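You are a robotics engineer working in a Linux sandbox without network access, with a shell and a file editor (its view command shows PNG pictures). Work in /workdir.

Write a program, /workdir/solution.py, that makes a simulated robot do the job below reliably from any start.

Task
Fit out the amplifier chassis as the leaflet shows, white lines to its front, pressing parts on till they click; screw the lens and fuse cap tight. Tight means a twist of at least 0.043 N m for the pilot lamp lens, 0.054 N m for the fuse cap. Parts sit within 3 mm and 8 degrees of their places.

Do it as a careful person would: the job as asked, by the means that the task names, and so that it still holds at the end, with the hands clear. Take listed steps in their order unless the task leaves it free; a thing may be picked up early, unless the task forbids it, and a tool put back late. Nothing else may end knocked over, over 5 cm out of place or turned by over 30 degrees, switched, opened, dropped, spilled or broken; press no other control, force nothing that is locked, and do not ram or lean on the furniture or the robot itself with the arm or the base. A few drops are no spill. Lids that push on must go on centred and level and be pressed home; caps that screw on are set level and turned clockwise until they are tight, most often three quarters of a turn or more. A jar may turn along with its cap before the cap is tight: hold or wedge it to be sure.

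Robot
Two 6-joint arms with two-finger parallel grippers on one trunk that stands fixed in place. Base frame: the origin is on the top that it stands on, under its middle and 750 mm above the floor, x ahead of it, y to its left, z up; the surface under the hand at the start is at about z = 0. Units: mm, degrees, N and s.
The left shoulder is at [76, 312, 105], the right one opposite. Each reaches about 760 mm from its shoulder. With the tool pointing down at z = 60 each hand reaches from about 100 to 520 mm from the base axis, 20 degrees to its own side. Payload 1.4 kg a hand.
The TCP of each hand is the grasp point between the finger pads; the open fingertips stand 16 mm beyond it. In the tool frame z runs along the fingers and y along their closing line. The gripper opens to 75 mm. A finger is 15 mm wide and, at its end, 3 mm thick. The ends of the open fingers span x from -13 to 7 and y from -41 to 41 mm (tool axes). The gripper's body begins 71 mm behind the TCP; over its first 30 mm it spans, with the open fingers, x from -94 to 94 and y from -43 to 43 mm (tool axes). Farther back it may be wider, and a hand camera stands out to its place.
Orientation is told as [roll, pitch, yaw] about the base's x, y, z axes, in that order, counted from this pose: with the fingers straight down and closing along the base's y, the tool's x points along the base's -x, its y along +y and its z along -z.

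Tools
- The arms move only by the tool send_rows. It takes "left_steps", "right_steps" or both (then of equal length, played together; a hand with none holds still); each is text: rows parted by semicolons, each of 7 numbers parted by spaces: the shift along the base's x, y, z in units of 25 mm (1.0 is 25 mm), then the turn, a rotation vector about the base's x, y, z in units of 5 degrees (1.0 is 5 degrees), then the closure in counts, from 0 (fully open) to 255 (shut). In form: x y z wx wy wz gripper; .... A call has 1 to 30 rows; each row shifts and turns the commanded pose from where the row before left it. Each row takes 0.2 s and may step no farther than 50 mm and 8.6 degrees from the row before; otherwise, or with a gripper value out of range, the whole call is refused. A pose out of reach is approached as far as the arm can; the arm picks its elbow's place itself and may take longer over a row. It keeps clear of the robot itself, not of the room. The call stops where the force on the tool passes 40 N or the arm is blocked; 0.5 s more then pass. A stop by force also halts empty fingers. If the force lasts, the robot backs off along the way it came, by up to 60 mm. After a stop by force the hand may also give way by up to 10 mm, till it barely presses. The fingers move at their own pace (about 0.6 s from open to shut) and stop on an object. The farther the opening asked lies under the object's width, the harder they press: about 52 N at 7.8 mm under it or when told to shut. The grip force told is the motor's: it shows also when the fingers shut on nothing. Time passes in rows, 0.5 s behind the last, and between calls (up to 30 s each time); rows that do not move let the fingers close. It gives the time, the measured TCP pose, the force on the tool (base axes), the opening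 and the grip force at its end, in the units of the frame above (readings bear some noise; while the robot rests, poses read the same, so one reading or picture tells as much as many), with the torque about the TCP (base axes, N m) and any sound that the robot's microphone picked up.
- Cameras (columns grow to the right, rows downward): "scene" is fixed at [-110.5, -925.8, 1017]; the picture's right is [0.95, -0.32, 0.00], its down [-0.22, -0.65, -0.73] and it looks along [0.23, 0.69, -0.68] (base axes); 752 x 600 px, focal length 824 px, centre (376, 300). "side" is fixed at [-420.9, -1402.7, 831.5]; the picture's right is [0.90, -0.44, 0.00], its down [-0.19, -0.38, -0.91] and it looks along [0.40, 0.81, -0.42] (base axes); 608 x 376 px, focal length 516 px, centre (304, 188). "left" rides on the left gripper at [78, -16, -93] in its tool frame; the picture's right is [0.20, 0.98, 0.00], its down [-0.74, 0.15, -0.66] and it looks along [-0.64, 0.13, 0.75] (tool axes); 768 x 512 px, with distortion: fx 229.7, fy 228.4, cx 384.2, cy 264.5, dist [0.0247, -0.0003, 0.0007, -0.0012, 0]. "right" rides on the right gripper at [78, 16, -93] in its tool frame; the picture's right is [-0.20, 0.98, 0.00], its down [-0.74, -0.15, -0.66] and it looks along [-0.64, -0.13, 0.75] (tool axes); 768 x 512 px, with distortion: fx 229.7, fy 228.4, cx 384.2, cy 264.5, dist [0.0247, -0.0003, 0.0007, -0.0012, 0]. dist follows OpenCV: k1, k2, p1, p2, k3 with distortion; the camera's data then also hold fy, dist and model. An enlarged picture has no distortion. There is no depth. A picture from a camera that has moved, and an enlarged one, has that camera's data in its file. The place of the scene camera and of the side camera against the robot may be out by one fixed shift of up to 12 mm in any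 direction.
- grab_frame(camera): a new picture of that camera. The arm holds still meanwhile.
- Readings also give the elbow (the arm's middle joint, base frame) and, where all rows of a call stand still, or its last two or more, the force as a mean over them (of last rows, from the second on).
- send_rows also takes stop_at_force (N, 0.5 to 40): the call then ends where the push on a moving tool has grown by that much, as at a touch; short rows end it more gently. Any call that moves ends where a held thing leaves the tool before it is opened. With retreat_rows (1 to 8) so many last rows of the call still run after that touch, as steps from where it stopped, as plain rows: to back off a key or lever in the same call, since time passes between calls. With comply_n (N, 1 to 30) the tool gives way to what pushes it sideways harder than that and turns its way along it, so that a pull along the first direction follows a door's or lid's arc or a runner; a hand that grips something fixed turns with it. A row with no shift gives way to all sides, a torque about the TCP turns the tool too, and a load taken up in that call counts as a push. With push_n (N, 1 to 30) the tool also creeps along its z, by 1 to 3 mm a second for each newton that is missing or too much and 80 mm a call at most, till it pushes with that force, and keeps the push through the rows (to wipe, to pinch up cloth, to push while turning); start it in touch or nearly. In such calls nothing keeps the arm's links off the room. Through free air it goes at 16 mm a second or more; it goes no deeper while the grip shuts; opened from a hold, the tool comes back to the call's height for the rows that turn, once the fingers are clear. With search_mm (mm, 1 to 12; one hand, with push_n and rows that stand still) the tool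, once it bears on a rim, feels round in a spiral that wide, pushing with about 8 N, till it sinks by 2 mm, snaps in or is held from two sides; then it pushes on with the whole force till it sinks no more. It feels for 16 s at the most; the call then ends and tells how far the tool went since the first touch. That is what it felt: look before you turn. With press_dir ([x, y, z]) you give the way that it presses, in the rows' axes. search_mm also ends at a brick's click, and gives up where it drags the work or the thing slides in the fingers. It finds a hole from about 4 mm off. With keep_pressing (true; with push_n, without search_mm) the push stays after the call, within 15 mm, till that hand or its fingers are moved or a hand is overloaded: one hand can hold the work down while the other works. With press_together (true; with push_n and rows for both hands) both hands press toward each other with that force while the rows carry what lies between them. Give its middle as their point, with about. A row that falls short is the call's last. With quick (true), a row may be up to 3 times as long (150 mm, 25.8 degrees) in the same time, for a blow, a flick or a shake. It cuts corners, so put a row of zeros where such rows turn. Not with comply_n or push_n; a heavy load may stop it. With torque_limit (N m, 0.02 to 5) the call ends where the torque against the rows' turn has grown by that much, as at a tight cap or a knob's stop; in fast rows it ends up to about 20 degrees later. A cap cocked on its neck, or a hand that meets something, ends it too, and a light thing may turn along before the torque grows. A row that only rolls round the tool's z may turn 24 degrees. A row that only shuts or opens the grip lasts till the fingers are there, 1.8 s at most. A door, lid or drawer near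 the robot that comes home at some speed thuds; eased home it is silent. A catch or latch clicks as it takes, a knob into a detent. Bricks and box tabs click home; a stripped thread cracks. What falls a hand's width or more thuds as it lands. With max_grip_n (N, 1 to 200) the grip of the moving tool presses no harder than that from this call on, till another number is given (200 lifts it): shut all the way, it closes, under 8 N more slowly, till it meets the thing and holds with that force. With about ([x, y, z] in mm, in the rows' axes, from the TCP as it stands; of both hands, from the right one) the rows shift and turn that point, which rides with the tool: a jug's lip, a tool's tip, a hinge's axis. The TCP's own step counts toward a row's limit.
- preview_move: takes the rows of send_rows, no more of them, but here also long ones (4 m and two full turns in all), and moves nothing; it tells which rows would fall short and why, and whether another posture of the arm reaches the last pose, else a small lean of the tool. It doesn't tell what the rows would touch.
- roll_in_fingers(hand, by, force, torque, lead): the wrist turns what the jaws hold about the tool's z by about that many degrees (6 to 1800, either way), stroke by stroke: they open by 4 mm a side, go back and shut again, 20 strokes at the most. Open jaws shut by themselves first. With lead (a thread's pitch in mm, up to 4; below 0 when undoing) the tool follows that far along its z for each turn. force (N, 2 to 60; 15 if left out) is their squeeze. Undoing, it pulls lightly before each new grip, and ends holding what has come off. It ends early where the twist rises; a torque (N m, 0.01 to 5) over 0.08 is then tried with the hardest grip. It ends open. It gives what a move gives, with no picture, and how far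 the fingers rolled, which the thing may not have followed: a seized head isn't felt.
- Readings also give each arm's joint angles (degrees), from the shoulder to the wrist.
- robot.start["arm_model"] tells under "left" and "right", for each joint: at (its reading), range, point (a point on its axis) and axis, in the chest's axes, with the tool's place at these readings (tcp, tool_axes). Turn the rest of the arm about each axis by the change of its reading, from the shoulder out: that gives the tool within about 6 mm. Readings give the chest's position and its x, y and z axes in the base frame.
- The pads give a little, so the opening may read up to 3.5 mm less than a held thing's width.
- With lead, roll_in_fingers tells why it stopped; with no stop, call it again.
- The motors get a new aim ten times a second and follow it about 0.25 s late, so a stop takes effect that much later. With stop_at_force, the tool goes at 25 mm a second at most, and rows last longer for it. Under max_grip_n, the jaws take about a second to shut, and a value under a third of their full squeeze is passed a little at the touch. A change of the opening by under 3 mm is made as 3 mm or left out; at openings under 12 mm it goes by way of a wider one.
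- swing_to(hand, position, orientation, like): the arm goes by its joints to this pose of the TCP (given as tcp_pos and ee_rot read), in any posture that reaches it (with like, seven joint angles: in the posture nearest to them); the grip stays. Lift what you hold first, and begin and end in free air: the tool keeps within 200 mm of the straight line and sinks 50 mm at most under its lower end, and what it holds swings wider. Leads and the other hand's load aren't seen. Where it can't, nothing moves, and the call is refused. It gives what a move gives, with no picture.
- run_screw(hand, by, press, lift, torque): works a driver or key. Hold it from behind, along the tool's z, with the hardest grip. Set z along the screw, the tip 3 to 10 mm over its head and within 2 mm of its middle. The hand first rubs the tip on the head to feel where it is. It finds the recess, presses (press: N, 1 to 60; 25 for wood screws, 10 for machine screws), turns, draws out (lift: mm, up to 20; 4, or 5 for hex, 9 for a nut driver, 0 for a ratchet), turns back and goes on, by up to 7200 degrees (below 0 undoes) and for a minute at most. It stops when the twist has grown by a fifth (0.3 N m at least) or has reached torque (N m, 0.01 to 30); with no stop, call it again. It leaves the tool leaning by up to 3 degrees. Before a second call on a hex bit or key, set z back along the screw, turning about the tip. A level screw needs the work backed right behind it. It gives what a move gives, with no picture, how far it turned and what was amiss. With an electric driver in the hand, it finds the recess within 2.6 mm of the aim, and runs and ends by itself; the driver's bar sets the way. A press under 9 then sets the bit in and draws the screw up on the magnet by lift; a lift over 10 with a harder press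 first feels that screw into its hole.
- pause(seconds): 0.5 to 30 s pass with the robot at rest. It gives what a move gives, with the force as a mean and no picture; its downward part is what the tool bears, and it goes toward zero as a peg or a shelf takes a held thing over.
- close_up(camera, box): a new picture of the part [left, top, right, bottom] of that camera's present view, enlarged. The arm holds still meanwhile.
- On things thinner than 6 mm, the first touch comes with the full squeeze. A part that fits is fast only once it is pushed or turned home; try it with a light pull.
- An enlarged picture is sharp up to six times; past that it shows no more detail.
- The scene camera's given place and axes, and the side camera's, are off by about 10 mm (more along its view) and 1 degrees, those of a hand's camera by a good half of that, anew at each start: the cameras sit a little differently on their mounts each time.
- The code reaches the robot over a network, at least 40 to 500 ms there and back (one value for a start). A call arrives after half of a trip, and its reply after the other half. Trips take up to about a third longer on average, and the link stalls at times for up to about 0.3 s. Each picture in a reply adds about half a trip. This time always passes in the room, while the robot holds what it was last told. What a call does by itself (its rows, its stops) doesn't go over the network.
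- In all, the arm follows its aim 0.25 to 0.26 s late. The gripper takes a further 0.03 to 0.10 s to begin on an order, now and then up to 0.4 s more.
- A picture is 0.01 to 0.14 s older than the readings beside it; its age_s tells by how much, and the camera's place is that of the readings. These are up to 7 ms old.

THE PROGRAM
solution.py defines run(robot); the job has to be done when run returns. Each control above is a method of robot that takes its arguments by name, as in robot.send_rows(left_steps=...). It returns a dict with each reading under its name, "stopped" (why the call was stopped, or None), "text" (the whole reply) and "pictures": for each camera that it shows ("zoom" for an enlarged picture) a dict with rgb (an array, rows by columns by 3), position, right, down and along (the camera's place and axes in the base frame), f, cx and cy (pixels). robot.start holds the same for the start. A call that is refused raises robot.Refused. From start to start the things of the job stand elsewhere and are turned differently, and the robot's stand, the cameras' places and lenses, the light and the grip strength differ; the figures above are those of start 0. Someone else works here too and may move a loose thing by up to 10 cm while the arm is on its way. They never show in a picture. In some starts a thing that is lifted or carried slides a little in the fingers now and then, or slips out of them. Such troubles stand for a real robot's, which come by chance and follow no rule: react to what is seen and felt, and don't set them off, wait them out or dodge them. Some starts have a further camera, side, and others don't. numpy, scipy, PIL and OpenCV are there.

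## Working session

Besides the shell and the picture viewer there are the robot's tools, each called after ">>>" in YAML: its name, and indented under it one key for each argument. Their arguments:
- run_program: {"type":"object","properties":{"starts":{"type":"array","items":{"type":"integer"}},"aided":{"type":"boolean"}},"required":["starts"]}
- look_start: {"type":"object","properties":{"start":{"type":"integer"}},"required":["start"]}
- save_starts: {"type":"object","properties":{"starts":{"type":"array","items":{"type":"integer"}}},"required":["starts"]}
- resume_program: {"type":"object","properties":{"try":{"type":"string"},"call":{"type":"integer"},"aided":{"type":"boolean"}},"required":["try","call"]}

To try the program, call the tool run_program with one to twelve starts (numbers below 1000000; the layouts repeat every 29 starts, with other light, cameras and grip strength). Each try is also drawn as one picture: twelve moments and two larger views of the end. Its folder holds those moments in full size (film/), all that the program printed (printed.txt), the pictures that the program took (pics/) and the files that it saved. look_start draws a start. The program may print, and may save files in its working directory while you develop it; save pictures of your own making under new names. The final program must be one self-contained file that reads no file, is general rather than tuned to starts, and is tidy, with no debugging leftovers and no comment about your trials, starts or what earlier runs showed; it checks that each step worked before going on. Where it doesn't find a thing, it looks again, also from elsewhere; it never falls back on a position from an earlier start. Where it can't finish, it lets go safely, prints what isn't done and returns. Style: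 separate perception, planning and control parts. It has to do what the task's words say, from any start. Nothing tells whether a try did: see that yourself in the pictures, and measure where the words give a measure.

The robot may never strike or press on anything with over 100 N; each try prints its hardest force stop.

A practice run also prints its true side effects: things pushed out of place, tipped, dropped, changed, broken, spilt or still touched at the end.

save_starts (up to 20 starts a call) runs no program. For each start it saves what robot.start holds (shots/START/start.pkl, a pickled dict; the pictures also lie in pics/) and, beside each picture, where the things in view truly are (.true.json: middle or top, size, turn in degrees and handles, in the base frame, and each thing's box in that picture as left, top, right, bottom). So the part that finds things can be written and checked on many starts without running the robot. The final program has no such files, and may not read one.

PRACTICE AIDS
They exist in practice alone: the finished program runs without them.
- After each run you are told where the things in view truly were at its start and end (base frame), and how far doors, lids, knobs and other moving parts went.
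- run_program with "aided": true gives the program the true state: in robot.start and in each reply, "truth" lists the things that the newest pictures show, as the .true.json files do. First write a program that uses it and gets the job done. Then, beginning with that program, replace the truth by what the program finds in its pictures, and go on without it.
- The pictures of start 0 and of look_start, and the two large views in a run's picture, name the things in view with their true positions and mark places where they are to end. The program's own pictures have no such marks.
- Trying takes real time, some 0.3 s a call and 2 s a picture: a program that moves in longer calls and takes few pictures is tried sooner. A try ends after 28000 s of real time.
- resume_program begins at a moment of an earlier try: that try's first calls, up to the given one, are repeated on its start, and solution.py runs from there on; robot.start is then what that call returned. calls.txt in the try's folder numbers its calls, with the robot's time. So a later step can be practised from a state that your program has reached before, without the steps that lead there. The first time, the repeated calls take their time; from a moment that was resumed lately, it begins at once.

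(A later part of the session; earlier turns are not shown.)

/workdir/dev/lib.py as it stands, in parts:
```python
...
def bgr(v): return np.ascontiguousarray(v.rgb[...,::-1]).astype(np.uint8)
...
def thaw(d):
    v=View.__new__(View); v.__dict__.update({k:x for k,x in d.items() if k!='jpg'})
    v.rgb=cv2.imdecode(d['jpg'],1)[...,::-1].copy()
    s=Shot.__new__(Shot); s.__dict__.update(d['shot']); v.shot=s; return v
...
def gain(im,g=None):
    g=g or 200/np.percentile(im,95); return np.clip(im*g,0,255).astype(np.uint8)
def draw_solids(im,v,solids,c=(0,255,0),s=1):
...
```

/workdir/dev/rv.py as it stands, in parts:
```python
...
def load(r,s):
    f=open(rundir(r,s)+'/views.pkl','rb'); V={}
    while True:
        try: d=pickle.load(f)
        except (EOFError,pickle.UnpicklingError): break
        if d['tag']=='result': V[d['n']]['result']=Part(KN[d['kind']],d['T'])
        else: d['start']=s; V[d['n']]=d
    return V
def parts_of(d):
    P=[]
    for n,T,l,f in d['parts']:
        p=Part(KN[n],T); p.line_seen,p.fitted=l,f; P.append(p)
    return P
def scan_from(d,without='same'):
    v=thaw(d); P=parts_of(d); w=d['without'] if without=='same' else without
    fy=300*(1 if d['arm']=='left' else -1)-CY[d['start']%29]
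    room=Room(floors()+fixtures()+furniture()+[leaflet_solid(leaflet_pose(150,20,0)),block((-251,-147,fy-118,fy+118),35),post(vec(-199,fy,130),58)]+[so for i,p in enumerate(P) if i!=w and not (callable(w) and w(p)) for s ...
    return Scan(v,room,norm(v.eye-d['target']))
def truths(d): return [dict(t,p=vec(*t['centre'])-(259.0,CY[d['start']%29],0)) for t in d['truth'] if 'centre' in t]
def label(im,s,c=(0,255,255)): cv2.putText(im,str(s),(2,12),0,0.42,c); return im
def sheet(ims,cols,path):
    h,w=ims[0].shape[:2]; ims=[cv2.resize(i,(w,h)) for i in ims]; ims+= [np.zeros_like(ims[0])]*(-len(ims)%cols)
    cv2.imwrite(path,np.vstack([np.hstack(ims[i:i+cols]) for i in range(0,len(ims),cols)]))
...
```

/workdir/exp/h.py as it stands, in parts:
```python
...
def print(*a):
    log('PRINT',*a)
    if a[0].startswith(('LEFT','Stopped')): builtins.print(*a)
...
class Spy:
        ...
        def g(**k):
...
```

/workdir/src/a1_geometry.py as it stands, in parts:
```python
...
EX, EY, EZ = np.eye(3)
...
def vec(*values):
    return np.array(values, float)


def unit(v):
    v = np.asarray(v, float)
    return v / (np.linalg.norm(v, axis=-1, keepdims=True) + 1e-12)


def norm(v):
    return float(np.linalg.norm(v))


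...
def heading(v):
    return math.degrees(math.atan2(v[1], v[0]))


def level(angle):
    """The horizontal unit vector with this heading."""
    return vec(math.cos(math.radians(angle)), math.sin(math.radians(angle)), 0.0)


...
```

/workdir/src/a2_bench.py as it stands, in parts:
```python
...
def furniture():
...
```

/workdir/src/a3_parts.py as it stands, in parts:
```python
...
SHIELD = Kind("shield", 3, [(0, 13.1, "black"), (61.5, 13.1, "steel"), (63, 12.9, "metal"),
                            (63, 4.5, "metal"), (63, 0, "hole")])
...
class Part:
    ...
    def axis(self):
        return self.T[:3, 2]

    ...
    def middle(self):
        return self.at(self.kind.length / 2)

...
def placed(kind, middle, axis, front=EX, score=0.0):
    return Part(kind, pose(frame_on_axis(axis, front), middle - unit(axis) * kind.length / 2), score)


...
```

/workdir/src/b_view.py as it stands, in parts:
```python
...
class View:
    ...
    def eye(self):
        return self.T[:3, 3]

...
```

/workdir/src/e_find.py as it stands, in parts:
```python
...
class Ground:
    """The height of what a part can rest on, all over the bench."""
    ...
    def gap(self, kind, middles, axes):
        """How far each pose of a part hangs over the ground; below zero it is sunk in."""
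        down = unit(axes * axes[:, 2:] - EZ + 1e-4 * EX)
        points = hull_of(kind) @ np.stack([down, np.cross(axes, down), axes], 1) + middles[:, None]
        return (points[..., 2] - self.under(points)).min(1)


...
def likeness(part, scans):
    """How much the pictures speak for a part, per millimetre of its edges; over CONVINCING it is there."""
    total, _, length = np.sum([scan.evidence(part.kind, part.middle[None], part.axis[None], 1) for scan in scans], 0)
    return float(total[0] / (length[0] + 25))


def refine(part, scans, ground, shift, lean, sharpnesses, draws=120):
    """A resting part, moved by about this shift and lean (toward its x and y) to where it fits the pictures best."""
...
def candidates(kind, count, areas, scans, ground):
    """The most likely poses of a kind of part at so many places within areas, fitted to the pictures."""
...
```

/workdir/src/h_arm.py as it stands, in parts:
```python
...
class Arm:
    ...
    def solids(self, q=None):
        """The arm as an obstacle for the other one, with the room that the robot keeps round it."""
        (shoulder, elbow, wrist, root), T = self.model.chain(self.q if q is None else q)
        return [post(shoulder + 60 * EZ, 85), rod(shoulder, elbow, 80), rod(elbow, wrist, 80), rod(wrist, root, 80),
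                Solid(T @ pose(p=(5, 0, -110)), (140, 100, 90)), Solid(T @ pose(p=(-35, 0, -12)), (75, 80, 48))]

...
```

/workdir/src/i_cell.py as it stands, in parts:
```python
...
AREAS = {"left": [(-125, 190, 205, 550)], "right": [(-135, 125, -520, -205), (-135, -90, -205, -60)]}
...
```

```bash
cd /workdir && sed -n 1,32p runs/030_start221/log.txt | cut -c1-170; cat dev/t72.py; cat dev/rv.py; cat src/d_scan.py
```

```text
  45    59   inplace #1 cam0.4 True like 0.56 fuse [-42. 247. 25.] t0.0 | err [0. 0. 0.] t0
  46    83    travel off 2.2/0.4 24s [50. -27.6 107.7 79.8 -0. -0.4] [50. -28. 108. 80. 0. 0.]
  46    83 SURVEY left [0.1 -0.3 0.3 -3.7 1.1 -3.8] leaflet [148.7 14.8 -3.3] missing {} cpu 26 mem 319 real 189
  46    83      power tub [ -4.9 423.4 25. ] t92.8 l9? | err [ 0.1 -0.6 -0. ] t93 sc261
  46    83      capacitor [ 72. 309.1 46.8] t0.0 l159 | err [-0. 0.1 0.8] t0 dl-1 sc205
  46    83      rectifier [ 71.8 425.2 56.8] t0.0 l-165 | err [-0.2 0.2 0.8] t0 dl0 sc170
  46    83      power tub [ 72.1 367.1 51.5] t0.0 l-154 | err [0.1 0.1 0.5] t0 dl1 sc185
  46    83      preamp tu [-38.3 365.6 19.6] t90.0 | err [ 0.7 -0.4 0.6] t90 sc136
  46    83      preamp tu [-52.1 285.4 19.4] t90.0 | err [-0.1 0.4 0.4] t90 sc117
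  46    83      preamp tu [ 50.7 247.2 37.6] t43.4 | err [0.7 0.2 0.6] t44 sc98
  46    83      fuse [-42. 247. 25.] t0.0 | err [0. 0. 0.] t0 sc0
  82   141 SURVEY right [0.1 -0.7 1.1 2. 0.9 -0.3] leaflet [148.7 14.8 -3.3] missing {} cpu 38 mem 319 real 295
  82   141      red knob [ -82.9 -381.3 18.5] t0.0 l24 sc106
  82   141      black kno [ -35.8 -379.2 17.9] t0.0 l175 | err [ 0.2 -0.2 -0.1] t0 dl-1 sc101
  82   141      black kno [ 12.5 -331.7 18.1] t0.0 l-156 sc94
  82   141      black kno [ -30.8 -305.4 18.6] t0.0 l-104 | err [ 0.2 -0.4 0.6] t0 dl-1 sc98
  82   141      red knob [ 64.6 -237.5 18.5] t0.0 l-102 | err [0.6 0.5 0.5] t0 dl1 sc94
  82   141      shield [ 80.8 -335.3 39.9] t0.0 | err [ 0.8 -0.3 -1.1] t0 sc86
  82   141      fuse cap [ -70.9 -281.2 22.4] t0.0 | err [ 0.1 -0.2 0.4] t0 sc80
  82   141      shield [ 80.6 -387.2 41.2] t0.0 | err [ 0.6 -0.2 0.2] t0 sc73
  82   141      pilot lam [ 4.2 -238.1 17.8] t0.0 | err [ 0.2 -0.1 0.8] t0 sc65
  82   141      shield [ -87.8 -472.9 12.8] t90.0 sc87
  82   141 SEAT first power socket power tube cpu 38 mem 319 real 295
  82   141  TAKE left SEAT c4.5 [72.1 367.1 51.5] t0 lean12 h57 gap28 tool12>12 to [51. 140. 61.] t0
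  85   144   again #17 cam0.3 True moved 1.0 like 0.71 power tub [ 72.8 367.2 50.8] t0.0 l-154 | err [ 0.8 0.2 -0.2] t0 dl1
  89   151   grip moved [-0.2 0. -0.9] foot[72.8 367.2 12.4] t0.0 F[0.9 -0.5 1. ] Mz-0.04 gap27.3 g53 aim[-0.4 0.6 0.9]
  90   153   taken foot[71.6 366.1 31.8] t0.6 F[-0.1 -1. -0.3] Mz0.00 gap26.9 g53 aim[0.9 0. 5.6]
  93   158   inhand #18 cam0.4  by [-0.1 -0.5 0.6] like 0.77 power tub [ 51.6 141. 122.4] t1.2 l179 | err [0.6 0. 0.4] t1 dl0
  96   163     glide 1 foot[52. 139.4 66.1] t0.3 F[1.5 0.3 0.1] Mz-0.01 gap26.9 g53 aim[-1.3 0.6 -0.1]
  96   163   slip_past True
  97   165   press 12 foot[51. 139.4 62.2] t0.6 F[-0.1 0.5 8.4] Mz0.00 gap26.9 g52 aim[-5.8 -0.7 -13.3] 
  98   166    > heard: snap
exec(open('/workdir/dev/rv.py').read())
r,s=int(sys.argv[1]),int(sys.argv[2]); V=load(r,s); ims=[]
for n in map(int,sys.argv[3:]):
    d=V[n]; v=thaw(d); im=gain(bgr(v))
    for p in parts_of(d): draw_solids(im,v,p.solids(),(0,255,0))
    if 'result' in d: draw_solids(im,v,d['result'].solids(),(255,0,255))
    for t in truths(d): dots(im,v.project(t['p'][None]),(0,0,255)); px=v.project(t['p'][None])[0]; cv2.putText(im,t['name'][:8],(int(np.clip(px[0],-99,2000)),int(np.clip(px[1],-99,2000))),0,0.35,(0,255,255))
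    ims.append(label(im,f'{s} #{n} eye {v.eye.round()}'))
sheet(ims,min(2,len(ims)),'v/a.png')
exec(open('/workdir/dev/lib.py').read())
KN={k.name:k for k in KINDS}
def rundir(r,s): return f'/workdir/runs/{r:03d}_start{s}'
@functools.lru_cache(maxsize=2)
def load(r,s):
    f=open(rundir(r,s)+'/views.pkl','rb'); V={}
    while True:
        try: d=pickle.load(f)
        except (EOFError,pickle.UnpicklingError): break
        if d['tag']=='result': V[d['n']]['result']=Part(KN[d['kind']],d['T'])
        else: d['start']=s; V[d['n']]=d
    return V
def parts_of(d):
    P=[]
    for n,T,l,f in d['parts']:
        p=Part(KN[n],T); p.line_seen,p.fitted=l,f; P.append(p)
    return P
def scan_from(d,without='same'):
    v=thaw(d); P=parts_of(d); w=d['without'] if without=='same' else without
    fy=300*(1 if d['arm']=='left' else -1)-CY[d['start']%29]
    room=Room(floors()+fixtures()+furniture()+[leaflet_solid(leaflet_pose(150,20,0)),block((-251,-147,fy-118,fy+118),35),post(vec(-199,fy,130),58)]+[so for i,p in enumerate(P) if i!=w and not (callable(w) and w(p)) for so in p.solids()])
    return Scan(v,room,norm(v.eye-d['target']))
def truths(d): return [dict(t,p=vec(*t['centre'])-(259.0,CY[d['start']%29],0)) for t in d['truth'] if 'centre' in t]
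def label(im,s,c=(0,255,255)): cv2.putText(im,str(s),(2,12),0,0.42,c); return im
def sheet(ims,cols,path):
    h,w=ims[0].shape[:2]; ims=[cv2.resize(i,(w,h)) for i in ims]; ims+= [np.zeros_like(ims[0])]*(-len(ims)%cols)
    cv2.imwrite(path,np.vstack([np.hstack(ims[i:i+cols]) for i in range(0,len(ims),cols)]))
R27=[147,148,149,152,153,155,156,157,159,163,164,165]


# ======================================================================================
# Perception: how well a part in a given pose explains a picture
# ======================================================================================

# Mean and spread of warmth (log red/blue), greenness and log brightness; then the share of
# places where what lies behind or round it shows instead.
COLOURS = {
    "mat": ((-0.33, 0.04, 4.3), (0.09, 0.04, 0.7), 0), "table": ((0.16, 0.03, 4.8), (0.11, 0.04, 0.65), 0),
    "wood": ((0.62, 0.08, 4.4), (0.2, 0.05, 0.7), 0), "strip": ((0.9, -0.4, 3.8), (0.3, 0.15, 0.6), 0),
    "steel": ((0.05, 0.02, 4.6), (0.13, 0.04, 0.65), 0.3), "metal": ((0.1, 0.02, 4.9), (0.12, 0.04, 0.5), 0.1),
    "black": ((0.12, 0.02, 3.4), (0.11, 0.05, 0.4), 0.03), "hole": ((0.0, 0.02, 3.1), (0.2, 0.05, 0.5), 0.2),
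    "anode": ((0.06, 0.02, 4.3), (0.11, 0.04, 0.4), 0.05), "mica": ((0.12, 0.02, 4.8), (0.13, 0.04, 0.45), 0.2),
    "mirror": ((0.1, 0.02, 4.3), (0.25, 0.05, 0.7), 0.4), "pins": ((0.1, 0.02, 4.2), (0.15, 0.05, 0.6), 0.4),
    "red": ((1.25, -0.55, 3.9), (0.3, 0.16, 0.5), 0.02), "blue": ((-1.05, -0.2, 4.1), (0.3, 0.1, 0.55), 0.02),
    "amber": ((1.35, 0.08, 4.3), (0.35, 0.12, 0.5), 0.02), "cream": ((0.27, 0.04, 4.9), (0.12, 0.04, 0.5), 0.05),
    "glass": ((0.08, 0.02, 4.6), (0.15, 0.04, 0.5), 0.4)}
MATERIALS = list(COLOURS)


class Probes:
    """Points on a kind of part, in axes that turn with the viewer: x toward it, z along the part.

    Patches tell the colour that is to be expected, edges a line along their tangent. Their weights,
    area and length as seen, are tabled by the angle between the part's axis and the viewer."""

    STEP = 5.0

    def __init__(self, kind):
        self.heights = np.array([0.0] + [h + 1e-3 * i for i, (h, _, _) in enumerate(kind.outline)])
        self.radii = np.array([0.0] + [r for _, r, _ in kind.outline])
        angles = np.radians(np.arange(0, 181, self.STEP))
        self.ways = np.column_stack([np.sin(angles), 0 * angles, np.cos(angles)])
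        patches, edges = [], []
        corners = [(0.0, 0.0, None)] + kind.outline
        for (h0, r0, _), (h1, r1, material) in zip(corners[:-1], corners[1:]):
            length = math.hypot(h1 - h0, r1 - r0)
            count = math.ceil(length / 7)
            for t in (np.arange(count) + 0.5) / count:
                h, r = h0 + t * (h1 - h0), r0 + t * (r1 - r0)
                for u in map(level, range(18, 360, 36)):
                    normal = (u * (h1 - h0) - EZ * (r1 - r0)) / length
                    patches.append((r * u + h * EZ, normal, 0.63 * r * length / count, MATERIALS.index(material)))
            edges += self._sides(h0, r0, h1, r1, 1.0, {"pins": (1, 0.5, 0), "glass": ()}.get(material, (1,)))
            if r1 > 0 and material not in ("pins", "glass") and length > 1.5:
                edges += self._rim(h1, r1, 1.0)
        if kind.glass:
            low, high, r = kind.glass
            edges += self._sides(low, r, high, r, 0.6, (1,)) + self._rim(low, r, 0.4)
        points, normals, areas, materials = map(np.array, zip(*patches))
        weights = np.maximum(self.ways @ normals.T, 0) * areas * self._visible(points)
        used = weights.max(0) > 1
        self.patches, self.patch_weights, self.materials = self._padded(points[used]), weights[:, used].astype(np.float32), materials[used]
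        points, tangents, lengths = map(np.array, zip(*edges))
        weights = np.sqrt(1.0001 - (self.ways @ tangents.T) ** 2) * lengths * self._visible(points)
        self.edges, self.edge_weights, self.tangents = self._padded(points), weights.astype(np.float32), tangents.astype(np.float32)

    @staticmethod
    def _padded(points):
        return np.column_stack([points, np.ones(len(points))]).astype(np.float32)

    @staticmethod
    def _rim(h, r, strength):
        count = 8 if r < 7 else 14
        return [(r * u + h * EZ, cross(EZ, u), strength * 2 * math.pi * r / count) for u in map(level, np.arange(count) * 360 / count)]

    @staticmethod
    def _sides(h0, r0, h1, r1, strength, shares):
        if h1 - h0 < 2 or r0 - r1 > h1 - h0:
            return []
        count = math.ceil((h1 - h0) / 6)
        outs = {(math.sqrt(1 - s * s), sign * s, 0) for s in shares for sign in (1, -1)}
        return [((r0 + t * (r1 - r0)) * vec(*u) + (h0 + t * (h1 - h0)) * EZ, unit((r1 - r0) * vec(*u) + (h1 - h0) * EZ), strength * (h1 - h0) / count)
                for t in (np.arange(count) + 0.5) / count for u in sorted(outs)]

    def _visible(self, points):
        steps = np.geomspace(0.6, 90, 50)[:, None, None]
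        seen = []
        for way in self.ways:
            p = points + steps * way
            seen.append(np.all(np.hypot(p[..., 0], p[..., 1]) > np.interp(p[..., 2], self.heights, self.radii, -1, -1) - 0.3, 0))
        return np.array(seen)


probes_of = functools.lru_cache(maxsize=None)(Probes)


def thin_edges(view):
    """One pixel wide edges, as the cosine and sine of twice their direction, fading where they are weak."""
    smooth = np.log(view.blurred(1.1) + 14.0)
    gx, gy = (cv2.Sobel(smooth, -1, dx, 1 - dx, scale=0.125) for dx in (1, 0))
    mean = np.full((1, 3), 1 / 3, np.float32)
    a, b = cv2.transform(gy * gy - gx * gx, mean), cv2.transform(-2 * gx * gy, mean)
    power = np.hypot(a, b) + 1e-9
    nx, ny = cv2.polarToCart(None, cv2.phase(-a, -b) / 2)
    x, y = np.meshgrid(np.arange(view.width, dtype=np.float32), np.arange(view.height, dtype=np.float32))
    beside = np.maximum(*[cv2.remap(power, x + s * nx, y + s * ny, cv2.INTER_LINEAR) for s in (1, -1)])
    strength = (power > beside) * np.clip(np.log(power / 0.012 ** 2) / 3.2, 0, 1) / power
    return a * strength, b * strength


class Scan:
    """A picture made ready for finding parts at about a distance, against the room that is known."""

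    CELL = 4
    BLURS = (2.4, 1.0, 0.4)

    def __init__(self, view, room, distance):
        self.view, self.scale = view, view.f[0] / distance
        self.size = (view.width // self.CELL, view.height // self.CELL)
        grid = (np.stack(np.meshgrid(*map(np.arange, self.size)), -1).reshape(-1, 2) + 0.5) * self.CELL
        solid, depth = (a.reshape(self.size[::-1]) for a in room.cast(view.eye, view.rays(grid)))
        self.behind = np.array([MATERIALS.index(s.material) if s.material in COLOURS else -1 for s in room.solids])[solid]
        self.depth = depth.astype(np.float32)
        self.free = np.pad(np.ones(np.subtract(self.size[::-1], 2), np.float32), 1)
        self.cover(view.hand, 0.8)
        self.colour_maps = self._colour_maps()
        self.edge_maps = self._edge_maps()

    def cover(self, balls, spare=0.0):
        """Leaves out what these balls (x, y, z, radius) hide."""
        view = self.view
        c = apply(inv(view.T), balls[:, :3])
        for centre, ahead, radius in zip(view.pixels_of(c), c, balls[:, 3]):
            if ahead[2] > 0.5 * norm(ahead) > radius:
                size = (radius + spare) * view.f[0] * norm(ahead) / ahead[2] ** 2
                cv2.circle(self.free, tuple(int(v) for v in centre / self.CELL), round(size / self.CELL), 0, -1)

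    def _colour_maps(self):
        """For each material, how much better it explains each place than the room behind does."""
        r, g, b = np.log(cv2.resize(self.view.rgb, self.size, interpolation=cv2.INTER_AREA).astype(np.float32) + 8).transpose(2, 0, 1)
        colour = np.stack([r - b, g - (r + b) / 2, (r + g + b) / 3], -1)
        mat = (self.behind == 0) & (self.free > 0) & (colour[..., 0] < -0.12)
        if mat.sum() > 500:
            colour[..., :2] -= np.clip(np.median(colour[mat], 0) - COLOURS["mat"][0], -0.12, 0.12)[:2]
        odds = np.array([(1 + np.sum(((colour - np.float32(mean)) / np.float32(spread)) ** 2, -1) / 5) ** -4 / np.prod(spread)
                         for mean, spread, _ in COLOURS.values()])
        room = np.take_along_axis(odds, np.maximum(self.behind, 0)[None], 0)[0]
        room = np.where(self.behind < 0, 0.5 * odds[MATERIALS.index("table")] + 0.3 * odds[MATERIALS.index("black")] + 6, room) + 0.5
        shares = np.float32([share for _, _, share in COLOURS.values()])[:, None, None]
        return (np.clip(np.log((1 - shares) * (odds + 0.5) / room + shares), -2.5, 2.5) * self.free).astype(np.float32).reshape(-1, self.size[0])

    def _edge_maps(self):
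        free = cv2.resize(self.free, (self.view.width, self.view.height))
        a, b = thin_edges(self.view)
        thin, maps = cv2.merge([a * free, b * free]), []
        for blur in self.BLURS:
            sigma = max(0.9, blur * self.scale)
            shrink = 2 ** int(min(2, math.log2(max(1, sigma / 1.2))))
            small = cv2.resize(thin, None, fx=1 / shrink, fy=1 / shrink, interpolation=cv2.INTER_AREA)
            field = cv2.GaussianBlur(small, (0, 0), sigma / shrink) * (2.5 * sigma)
            field /= np.maximum(1, np.hypot(field[..., :1], field[..., 1:]) ** 0.7)
            maps.append((shrink, field))
        return maps

    def _look(self, points, frames, slack=6.0):
        """The pixels of probes, their own directions, and whether nothing known hides them by more than slack."""
        c = points @ frames
        n = c[..., :2] / np.maximum(c[..., 2:], 5)
        pixels = n * np.float32(self.view.f) + np.float32(self.view.centre)
        cells = np.clip(pixels / self.CELL - 0.5, 0, np.float32(self.size) - 1)
        reach = c[..., 2] * np.sqrt(1 + n[..., 0] ** 2 + n[..., 1] ** 2)
        seen = cv2.remap(self.free, cells, None, cv2.INTER_NEAREST) * (cv2.remap(self.depth, cells, None, cv2.INTER_NEAREST) > reach - slack)
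        return pixels, cells, n, seen

    def worth(self, spots):
        """How well the picture shows what is round each spot; zero if it does not."""
        seen = self.whiteness(spots[:, None] + 25 * np.array([EX, -EX, EY, -EY, 0 * EX]))[1]
        return seen[:, 4] * seen.mean(1) ** 3 * unit(self.view.eye - spots)[:, 2] / np.linalg.norm(self.view.eye - spots, axis=1)

    def evidence(self, kind, middles, axes, sharpness):
        """For many poses of a part: how much the picture speaks for each, and the share of its surface
        and the length of its edges that are in sight."""
        probes, view = probes_of(kind), self.view
        toward = unit(view.eye - middles)
        row = np.rint(np.degrees(np.arccos(np.clip(np.sum(axes * toward, 1), -1, 1))) / probes.STEP).astype(int)
        side = unit(np.cross(axes, toward + 1e-6 * EX))
        frames = np.float32(np.stack([np.cross(side, axes), side, axes, middles - axes * kind.length / 2 - view.eye], 1) @ view.T[:3, :3])
        slack = min(6.0, 0.7 * kind.radius)
        _, cells, _, seen = self._look(probes.patches, frames, slack)
        cells[..., 1] += probes.materials * self.size[1]
        weights = probes.patch_weights[row]
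        colours = np.sum(cv2.remap(self.colour_maps, cells, None, cv2.INTER_LINEAR) * seen * weights, 1)
        shown = np.sum(seen * weights, 1) / weights.sum(1)
        pixels, _, n, seen = self._look(probes.edges, frames, slack)
        t = probes.tangents @ frames[:, :3]
        dx, dy = t[..., 0] - n[..., 0] * t[..., 2], t[..., 1] - n[..., 1] * t[..., 2]
        shrink, field = self.edge_maps[sharpness]
        found = cv2.remap(field, pixels / shrink - 0.5, None, cv2.INTER_LINEAR)
        along = (found[..., 0] * (dx * dx - dy * dy) + found[..., 1] * 2 * dx * dy) / (dx * dx + dy * dy + 1e-6)
        lengths = seen * probes.edge_weights[row]
        lines = np.sum((along - (0.3, 0.22, 0.15)[sharpness]) * lengths, 1)
        return lines + (0.08, 0.06, 0.03)[sharpness] * max(1.0, 9 / kind.radius) * colours, shown, lengths.sum(1)

    def whiteness(self, points):
        """The logarithm of the weakest colour at points, and whether they are in sight."""
        local = np.float32(apply(inv(self.view.T), points.reshape(len(points), -1, 3)))
        pixels, _, _, seen = self._look(local, np.eye(3, dtype=np.float32))
        white = np.log(self.view.sample(pixels, self.view.rgb).min(-1) + 10.0)
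        return white.reshape(points.shape[:-1]), seen.reshape(points.shape[:-1])
```

```bash
cd /workdir && timeout 100 python dev/t72.py 30 221 12 13 60 72
```

```text
(no output)
```

View /workdir/v/a.png

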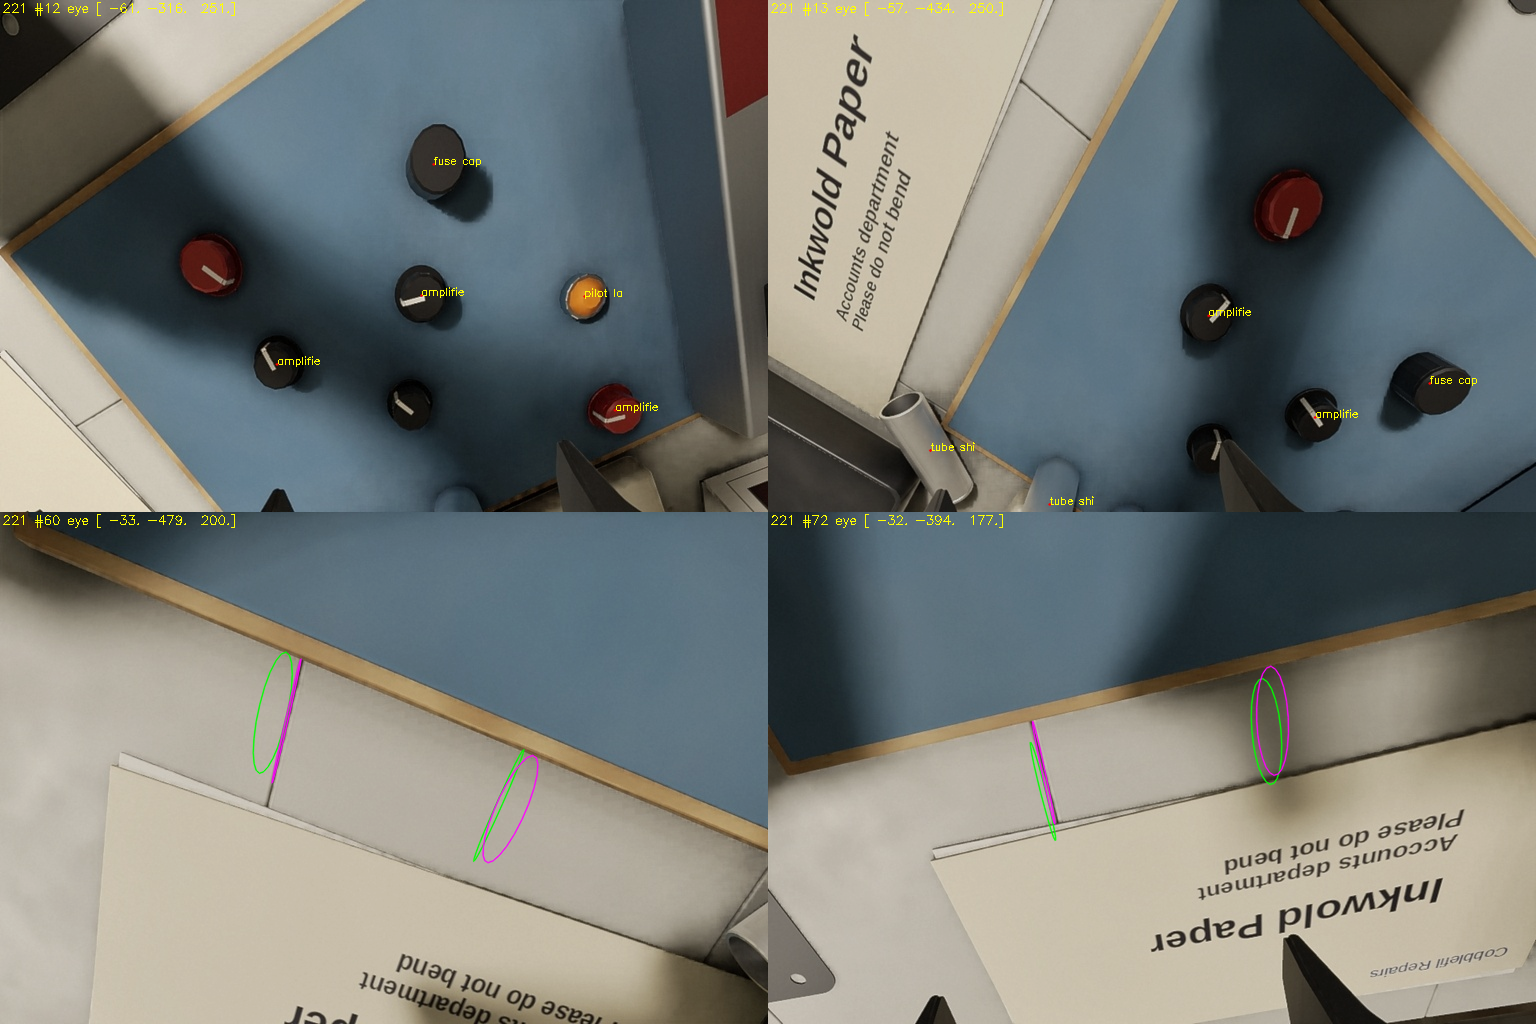

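```bash
cd /workdir && cat > dev/t80.py <<'EOF'
exec(open('/workdir/dev/rv.py').read())
V=load(30,221); ns=[n for n in V if V[n]['call']<=82 and V[n]['arm']=='right']; print(ns)
scans=[scan_from(V[n]) for n in ns]; g=Ground()
for p in candidates(SHIELD,9,AREAS['right'],scans,g): print(p.middle.round(),round(p.tilt),round(heading(p.axis)),round(p.score),round(likeness(p,scans),2),[round(likeness(p,[s]),2) for s in scans])
t=[t for t in truths(V[ns[4]]) if 'shield' in t['name']]; print([(x['p'],x['yaw'],x['tilt']) for x in t])
p=max((refine(placed(SHIELD,vec(107,-457,18),unit(level(a)+z*EZ)),scans,g,3,8,(0,1,2)) for a in range(0,360,30) for z in(-.2,0.2)),key=lambda p:p.score)
print(p.middle.round(),round(p.tilt),round(heading(p.axis)),round(p.score),round(likeness(p,scans),2),[round(likeness(p,[s]),2) for s in scans],g.gap(SHIELD,p.middle[None],p.axis[None]))
EOF
timeout 300 python dev/t80.py; grep -n "def bench_edges" -A32 src/c_register.py; cat src/b_view.py
```

```text
[10, 11, 12, 13, 14, 15, 16]
[  81. -335.   40.] 0 0 143 0.66 [0.0, 0.0, 0.06, 0.06, 0.57, 0.69, 0.67]
[  81. -387.   41.] 0 0 121 0.62 [0.0, 0.0, 0.0, 0.24, 0.73, 0.63, 0.15]
[ 109. -457.   16.] 83 -130 93 0.42 [0.0, 0.0, 0.0, 0.49, 0.32, 0.12, 0.0]
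[ 109. -457.   16.] 95 51 72 0.37 [0.0, 0.0, 0.0, 0.44, 0.28, 0.11, 0.0]
[ -88. -473.   13.] 90 0 108 0.4 [0.0, 0.05, 0.56, 0.45, 0.05, 0.0, 0.4]
[ -60. -381.   22.] 90 -179 16 0.07 [0.0, -0.0, 0.08, 0.15, 0.17, 0.07, -0.08]
[ -26. -473.   13.] 90 180 64 0.25 [0.0, 0.0, 0.57, 0.3, -0.14, 0.0, 0.04]
[  -9. -319.   22.] 90 141 30 0.11 [0.0, -0.11, 0.01, 0.06, 0.55, 0.1, 0.17]
[  85. -368.   23.] 90 -84 15 0.07 [0.0, 0.0, -0.22, -0.03, 0.16, 0.14, -0.01]
[(array([  80., -335.,   41.]), -90.0, 0), (array([  80., -387.,   41.]), -90.0, 0), (array([ 107., -457.,   18.]), 111.0, 100)]
[ 108. -457.   18.] 82 -130 65 0.43 [0.0, 0.0, 0.0, 0.48, 0.34, 0.15, 0.0] [0.99]
55:def bench_edges():
56-    wood = vec(1, 0.7, 0.3)
57-    parts = [Edges.rectangle(STRIP, CHASSIS_TOP + 0.4, vec(-0.6, 1, 1), 7),
58-             Edges.rectangle(MAT, MAT_TOP, vec(1, 0.3, -0.8), 9),
59-             Edges.rectangle(BIG_RACK, BIG_RACK_TOP + 0.3, -wood, 8),
60-             Edges.rectangle(SMALL_RACK, SMALL_RACK_TOP + 0.3, -wood, 7),
61-             Edges.rectangle(FUSE_STAND[[0, 0, 1, 1]] + (-12, 12, -12, 12), FUSE_STAND[2] + 0.3, -wood, 6),
62-             Edges.circle(FUSE_HOLDER + 0.3 * EZ, 3.6, BRIGHTER, 10),
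63-             Edges.circle(FUSE_HOLDER + 0.3 * EZ, 6.7, vec(1, 0.1, 0.1), 12)]
64-    ends = Edges.rectangle(CHASSIS, CHASSIS_TOP + 0.4, -BRIGHTER, 8)
65-    parts.append(ends[np.abs(ends.tangents[:, 0]) > 0.5])
66-    for p in OCTAL_SOCKETS:
67-        parts += [Edges.circle(p + 0.3 * EZ, 10.2, vec(1, 0.6, 0.5)), Edges.circle(p + 0.3 * EZ, 16.3, vec(0, 1, 1))]
68-    for p in NOVAL_SOCKETS:
69-        parts += [Edges.circle(p + 0.3 * EZ, 6.5, BRIGHTER, 16), Edges.circle(p + 0.3 * EZ, 10.6, -BRIGHTER, 16)]
70-    parts += [Edges.circle(p + 0.3 * EZ, 11.0, BRIGHTER, 16) for p in BIG_HOLES]
71-    parts += [Edges.circle(p + 0.3 * EZ, 7.3, BRIGHTER, 14) for p in SMALL_HOLES]
72-    return Edges.joined(parts)
73-
74-
75-def nudged(T, change):
76-    """T shifted by the first three numbers and turned about its own axes by the last three."""
77-    return pose(T[:3, :3] @ rot(change[3:]), T[:3, 3] + change[:3])
78-
79-
80-def nudge_between(A, B):
81-    return np.concatenate([B[:3, 3] - A[:3, 3], cv2.Rodrigues(A[:3, :3].T @ B[:3, :3])[0].ravel() * 180 / math.pi])
82-
83-
84-def project_nudged(view, points, changes):
85-    """The pixels of the points for many small changes of the camera's pose."""
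86-    R = view.T[:3, :3] @ Rotation.from_rotvec(changes[:, 3:], degrees=True).as_matrix()
87-    return view.pixels_of((points - view.eye - changes[:, None, :3]) @ R)


# ======================================================================================
# Perception: pictures
# ======================================================================================


class View:
    """A picture with its lens and the pose T of its camera."""

    def __init__(self, picture, T=None):
        self.rgb = np.ascontiguousarray(picture["rgb"], np.uint8)
        self.past_fingers = EZ
        self.height, self.width = self.rgb.shape[:2]
        self.f = vec(picture["f"], picture.get("fy", picture["f"]))
        self.centre = vec(picture["cx"], picture["cy"])
        self.dist = np.asarray(picture.get("dist", np.zeros(5)), float)
        axes = np.column_stack([picture["right"], picture["down"], picture["along"]])
        self.T = pose(Rotation.from_matrix(axes).as_matrix(), picture["position"]) if T is None else T

    @property
    def eye(self):
        return self.T[:3, 3]

    def blurred(self, sigma=0.7):
        return cv2.GaussianBlur(self.rgb.astype(np.float32), (0, 0), sigma)

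    def _distort(self, n):
        if not self.dist.any():
            return n
        k1, k2, p1, p2 = self.dist[:4]
        x, y = n[..., 0], n[..., 1]
        r2 = np.minimum(x * x + y * y, 9.0)
        radial = 1 + k1 * r2 + k2 * r2 * r2
        return np.stack([x * radial + 2 * p1 * x * y + p2 * (r2 + 2 * x * x),
                         y * radial + 2 * p2 * x * y + p1 * (r2 + 2 * y * y)], -1)

    def project(self, points, T=None):
        T = self.T if T is None else T
        return self.pixels_of((np.asarray(points, float) - T[:3, 3]) @ T[:3, :3])

    def pixels_of(self, c):
        """The pixels of points given in the camera's own axes."""
        return self._distort(c[..., :2] / np.maximum(c[..., 2:], 1e-3)) * self.f + self.centre

    def shows(self, points, border=2):
        """Whether the points lie in the picture, and clear of the hand's own fingers."""
        c = (np.asarray(points, float) - self.eye) @ self.T[:3, :3]
        return self.inside(self.pixels_of(c), border) & (c[..., 2] > 20) & (c @ self.past_fingers > 0)

    def rays(self, pixels):
        wanted = (np.asarray(pixels, float) - self.centre) / self.f
        n = wanted.copy()
        for _ in range(6):
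            n += wanted - self._distort(n)
        return unit(np.concatenate([n, np.ones_like(n[..., :1])], -1)) @ self.T[:3, :3].T

    def on_plane(self, pixels, z):
        d = self.rays(pixels)
        return self.eye + d * ((z - self.eye[2]) / np.minimum(d[..., 2:], -1e-3))

    def inside(self, pixels, border=2):
        x, y = pixels[..., 0], pixels[..., 1]
        return (x > border) & (y > border) & (x < self.width - 1 - border) & (y < self.height - 1 - border)

    @staticmethod
    def sample(pixels, image):
        flat = np.clip(np.asarray(pixels).reshape(-1, 2), -9999, 9999).astype(np.float32) - 0.5
        rows = -(-len(flat) // 4096)
        grid = np.resize(flat, (rows, 4096, 2)) if rows > 1 else flat[None]
        got = cv2.remap(image, grid, None, cv2.INTER_LINEAR, borderMode=cv2.BORDER_REPLICATE)
        return got.reshape((-1,) + image.shape[2:])[:len(flat)].reshape(pixels.shape[:-1] + image.shape[2:])
```

```bash
cd /workdir && grep -v glide runs/030_start226/log.txt | cut -c1-180 | sed -n 1,75p
```

```text
  45    46   inplace #1 cam0.3 True like 0.58 fuse [-42. 247. 25.] t0.0
  46    73    travel off 2.6/0.5 27s [50.6 -27.8 107.9 79.5 0.5 0.4] [50. -28. 108. 80. 0. 0.]
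  46    73 SURVEY left [0.1 0.5 0.3 2.4 0.6 0.8] leaflet [155.1 38.8 -8. ] missing {} cpu 31 mem 337 real 210
  46    73      rectifier [ 31.9 425.3 25. ] t92.3 l174 | err [-0.1 0.3 0. ] t92 sc265
  46    73      power tub [-40.3 348.8 24.4] t92.8 l-42? | err [-0.3 -0.2 -0.6] t93 sc258
  46    73      capacitor [ 72. 309.1 46.8] t0.0 l159 | err [-0. 0.1 0.8] t0 dl-1 sc189
  46    73      preamp tu [-30.2 404. 19.1] t90.0 | err [-0.2 -0. 0.1] t90 sc135
  46    73      preamp tu [-47.2 299.1 19. ] t90.0 | err [-0.2 0.1 -0. ] t90 sc125
  46    73      power tub [165.7 441.4 17. ] t92.8 l57? | err [0.7 0.4 2. ] t93 sc225
  46    73      preamp tu [ 67.4 253. 37.9] t21.5 | err [0.4 0. 0.9] t20 sc74
  46    73      fuse [-42. 247. 25.] t0.0 sc0
  83   127    travel off 1.7/0.6 16s [-49.2 -27.6 107.6 80.1 0.4 0.2] [-50. -28. 108. 80. 0. 0.]
  83   127 SURVEY right [0.1 -1. 0.5 5.4 1.2 -0.6] leaflet [155.1 38.8 -8. ] missing {} cpu 44 mem 337 real 313
  83   127      shield [ -34.8 -395.1 22.1] t90.0 | err [ 0.2 -0.1 1.1] t90 sc204
  83   127      red knob [ 46.7 -229.9 19.1] t0.0 l-168 | err [0.7 0.1 1.1] t0 dl-1 sc105
  83   127      black kno [ 16.7 -294.7 19.3] t0.0 l146 | err [-0.3 0.3 1.3] t0 dl1 sc100
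  83   127      black kno [ 17.4 -391.2 18.6] t0.0 l-141 | err [ 0.4 -0.2 0.6] t0 dl-1 sc98
  83   127      fuse cap [ -67.2 -343.9 22.5] t0.0 | err [-0.2 0.1 0.5] t0 sc84
  83   127      red knob [ -70.9 -288.9 19.5] t0.0 l-99 sc92
  83   127      black kno [ 66.1 -333.1 18.6] t0.0 l-132 | err [ 0.1 -0.1 0.6] t0 dl0 sc85
  83   127      pilot lam [ 80.9 -283.7 17.5] t0.0 | err [0.9 0.3 0.5] t0 sc75
  83   127      shield [ 80.9 -387.1 40.6] t0.0 | err [ 0.9 -0.1 -0.4] t0 sc86
  83   127      shield [ 86.9 -458.4 20.9] t90.0 | err [ 0.9 -0.4 -0.1] t90 sc74
  83   127 SEAT first power socket power tube cpu 44 mem 337 real 313
  83   127  TAKE left park c40.0 [-40.3 348.8 24.4] t93 lean90 h55 gap28 tool4>3 to [-31.8 350.8 26.6] t93
  86   130   again #17 cam0.3 True moved 0.4 like 0.91 power tub [-40.1 348.7 24.1] t92.8 l-41? | err [-0.1 -0.3 -0.9] t93
  90   135   grip moved [-0.2 -0.5 -0.1] foot[-13.6 376.5 26. ] t92.8 F[0.9 0.3 0.1] Mz0.00 gap27.3 g55 aim[0.6 0.2 0.4]
  91   137   taken foot[-10.2 376.9 47.5] t92.4 F[1.7 -0.3 -1.4] Mz0.03 gap27.3 g55 aim[0.8 0.3 3.6]
  94   140   inhand #18 cam0.4  by [0.5 1.1 -0.5] like 1.00 power tub [-62.2 370.9 39.6] t92.6 l-117? | err [ 0.8 -0.1 -1.4] t93
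  98   145   touch_down None
 100   147   release foot[-32.7 349.6 25.2] t92.7 F[0.7 -0.4 0.3] Mz0.00 gap27.3 g55 aim[0.6 1.2 -0.7] moved [-0.1 -0.9 -0.5]
 101   148  TAKE left park c19.6 [-65.9 368.8 23.4] t93 lean57 h59 gap28 tool36>57 to [-95. 370. 9.] t0
 104   155   again #19 cam0.5 True moved 8.6 like 0.94 power tub [-62.4 376.6 24.7] t92.8 l-115? | err [-0.4 0.6 0.7] t93
 104   155   replan
 104   155  TAKE left park c19.8 [-62.4 376.6 24.7] t93 lean57 h59 gap28 tool36>57 to [-95. 370. 9.] t0
 107   157   again #20 cam0.2 True moved 0.5 like 0.93 power tub [-62.3 376.5 24.2] t92.8 l-115? | err [-0.3 0.5 0.2] t93
 111   162   grip moved [0.4 -0.5 -1. ] foot[-28.5 358.3 26.1] t92.8 F[-1. -0.1 -0.2] Mz-0.01 gap27.3 g55 aim[-0.7 -0.2 1.4]
 112   164   taken foot[-23.8 359.3 47.9] t93.1 F[0.3 0.2 -1. ] Mz-0.01 gap27.3 g55 aim[0.5 -0.5 4. ]
 115   169   inhand #21 unplaced cam0.0  by [1.7 -0.3 -2.5] like 0.73 power tub [-92.1 368.2 61.6] t1.3 l161? | err [ 1.9 -0.8 -1.4] t1 dl-87
 118   173   touch_down None
 120   175   release foot[-94.4 371.3 8.3] t0.4 F[-0.6 -1.3 -0.1] Mz0.02 gap27.3 g56 aim[-0.2 -1.2 -0.5] moved [-1.5 -0.8 -0.5]
 121   176  TAKE left SEAT c3.6 [-94.6 371.2 46.6] t0 lean0 h58 gap28 tool0>0 to [51. 140. 61.] t0
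 124   183   again #22 cam0.1 True moved 2.2 like 0.93 power tub [-96.3 372.6 47.3] t0.0 l106? | err [ 0.7 0.6 -0.7] t0 dl-141
 127   186   again #23 cam0.4 True moved 0.7 like 1.03 power tub [-96.8 372.2 47.2] t0.0 l24? | err [ 0.2 0.2 -0.8] t0 dl137
 130   188   again #24 cam0.2 True moved 0.5 like 1.09 power tub [-96.8 372.4 47.6] t0.0 l1? | err [ 0.2 0.4 -0.4] t0 dl114
 133   190   again #25 cam0.2 True moved 0.4 like 1.10 power tub [-96.5 372.3 47.9] t0.0 l1? | err [ 0.5 0.3 -0.1] t0 dl114
 136   194   again #26 cam0.6 True moved 1.0 like 1.06 power tub [-96.7 372.9 47.1] t0.0 l-113 | err [ 0.3 0.9 -0.9] t0 dl0
 136   194   replan
 136   194  TAKE left SEAT c3.7 [-96.7 372.9 47.1] t0 lean0 h58 gap28 tool0>0 to [51. 140. 61.] t0
 139   196   again #27 cam0.4 True moved 0.6 like 0.86 power tub [-97.1 372.6 47.5] t0.0 l-113 | err [-0.1 0.6 -0.5] t0 dl0
 143   202   grip moved [0. -0.2 0.2] foot[-97.1 372.6 9.1] t0.0 F[0.3 0.9 0. ] Mz-0.02 gap27.3 g55 aim[-0.1 0.3 -0.2]
 144   203   taken foot[-97.8 370.6 30.9] t0.4 F[0.3 1. -2.3] Mz0.00 gap27.3 g55 aim[0.4 1.7 3.2]
 147   207   inhand #28 cam0.5  by [-0.1 -0.3 -0.5] like 0.68 power tub [ 51.2 142.4 120.7] t0.3 l180 | err [0.2 0.4 0.7] t0 dl1
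 150   210   slip_past True
 151   212   press 12 foot[51.1 140.8 61.2] t0.5 F[-1.5 0.5 9.7] Mz0.04 gap27.3 g54 aim[-2.9 4.2 -12.6] 
 152   213    > heard: snap
 152   213   press 20 foot[51.2 140.9 59.2] t0.3 F[0.8 0.8 18.3] Mz-0.03 gap27.3 g55 aim[-5.6 6.9 -25.7] CLICK
 154   215   release foot[51.3 139.6 61.3] t0.3 F[0.5 -0.7 -0.2] Mz0.03 gap27.3 g56 aim[-0.3 -0. -0.3] moved [-1.8 -0.3 -2.1]
 157   217   inplace #29 cam0.3 True like 0.56 power tub [ 51. 140. 99.3] t0.0 l-180 | err [0. 0. 0.3] t0 dl0
 157   217 SEAT second power socket power tube cpu 53 mem 337 real 526
 157   217  SEARCH power tube [165.7 441.4 17. ]
 163   232  searched True ['power tub [166. 441.2 16.3] t92.8 l57? | err [1. 0.2 1.3] t93']
 163   232 PRINT power tube: no way is found to take a power tube
 164   235    get_clear left [-0.1 -0. 0. ]
 165   236    get_clear right [-0.2 0.3 -0.1]
 165   236  SEARCH power tube [166. 441.2 16.3]
 171   251  searched True ['power tub [166.1 441.6 16.3] t92.8 l56? | err [1.1 0.6 1.3] t93']
 171   251 PRINT power tube: no way is found to take a power tube
 172   253    get_clear left [-0.8 0.4 -0.8]
 173   255    get_clear right [-0.9 0.4 0.3]
 173   255  SEARCH power tube [166.1 441.6 16.3]
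 179   268  searched True ['power tub [165.6 441.9 16.3] t92.8 l56? | err [0.6 0.9 1.3] t93']
 179   268 PRINT power tube: no way is found to take a power tube
 180   271    get_clear left [-0. 0. 0.2]
 181   272    get_clear right [0. -0.1 0.3]
```

```bash
cd /workdir && cat > dev/t81.py <<'EOF'
exec(open('/workdir/dev/rv.py').read())
V=load(30,226); ims=[]
for n in V:
    d=V[n]
    if norm(d['target'][:2]-(160,440))<45: print(n,thaw(d).eye.round())
for n in map(int,sys.argv[1:]):
    d=V[n]; v=thaw(d); im=gain(bgr(v)); draw_solids(im,v,furniture()[:6],(0,255,0))
    for p in parts_of(d):
        if p.middle[0]>140: draw_solids(im,v,p.solids(),(255,0,255))
    ims.append(label(im,f'#{n} eye {v.eye.round()}'))
if ims: sheet(ims,2,'v/a.png')
EOF
timeout 100 python dev/t81.py
```

```text
5 [ 84. 428. 239.]
9 [-17. 395. 162.]
30 [160. 445. 237.]
31 [-13. 408. 151.]
32 [159. 450. 237.]
33 [-12. 405. 149.]
34 [160. 451. 237.]
35 [-14. 405. 151.]
36 [160. 451. 236.]
37 [-14. 405. 151.]
38 [161. 449. 237.]
39 [-14. 404. 150.]
40 [160. 451. 237.]
41 [-13. 406. 151.]
```

```bash
cd /workdir && timeout 100 python dev/t81.py 5 9 30 31 > /dev/null
```

```text
(no output)
```

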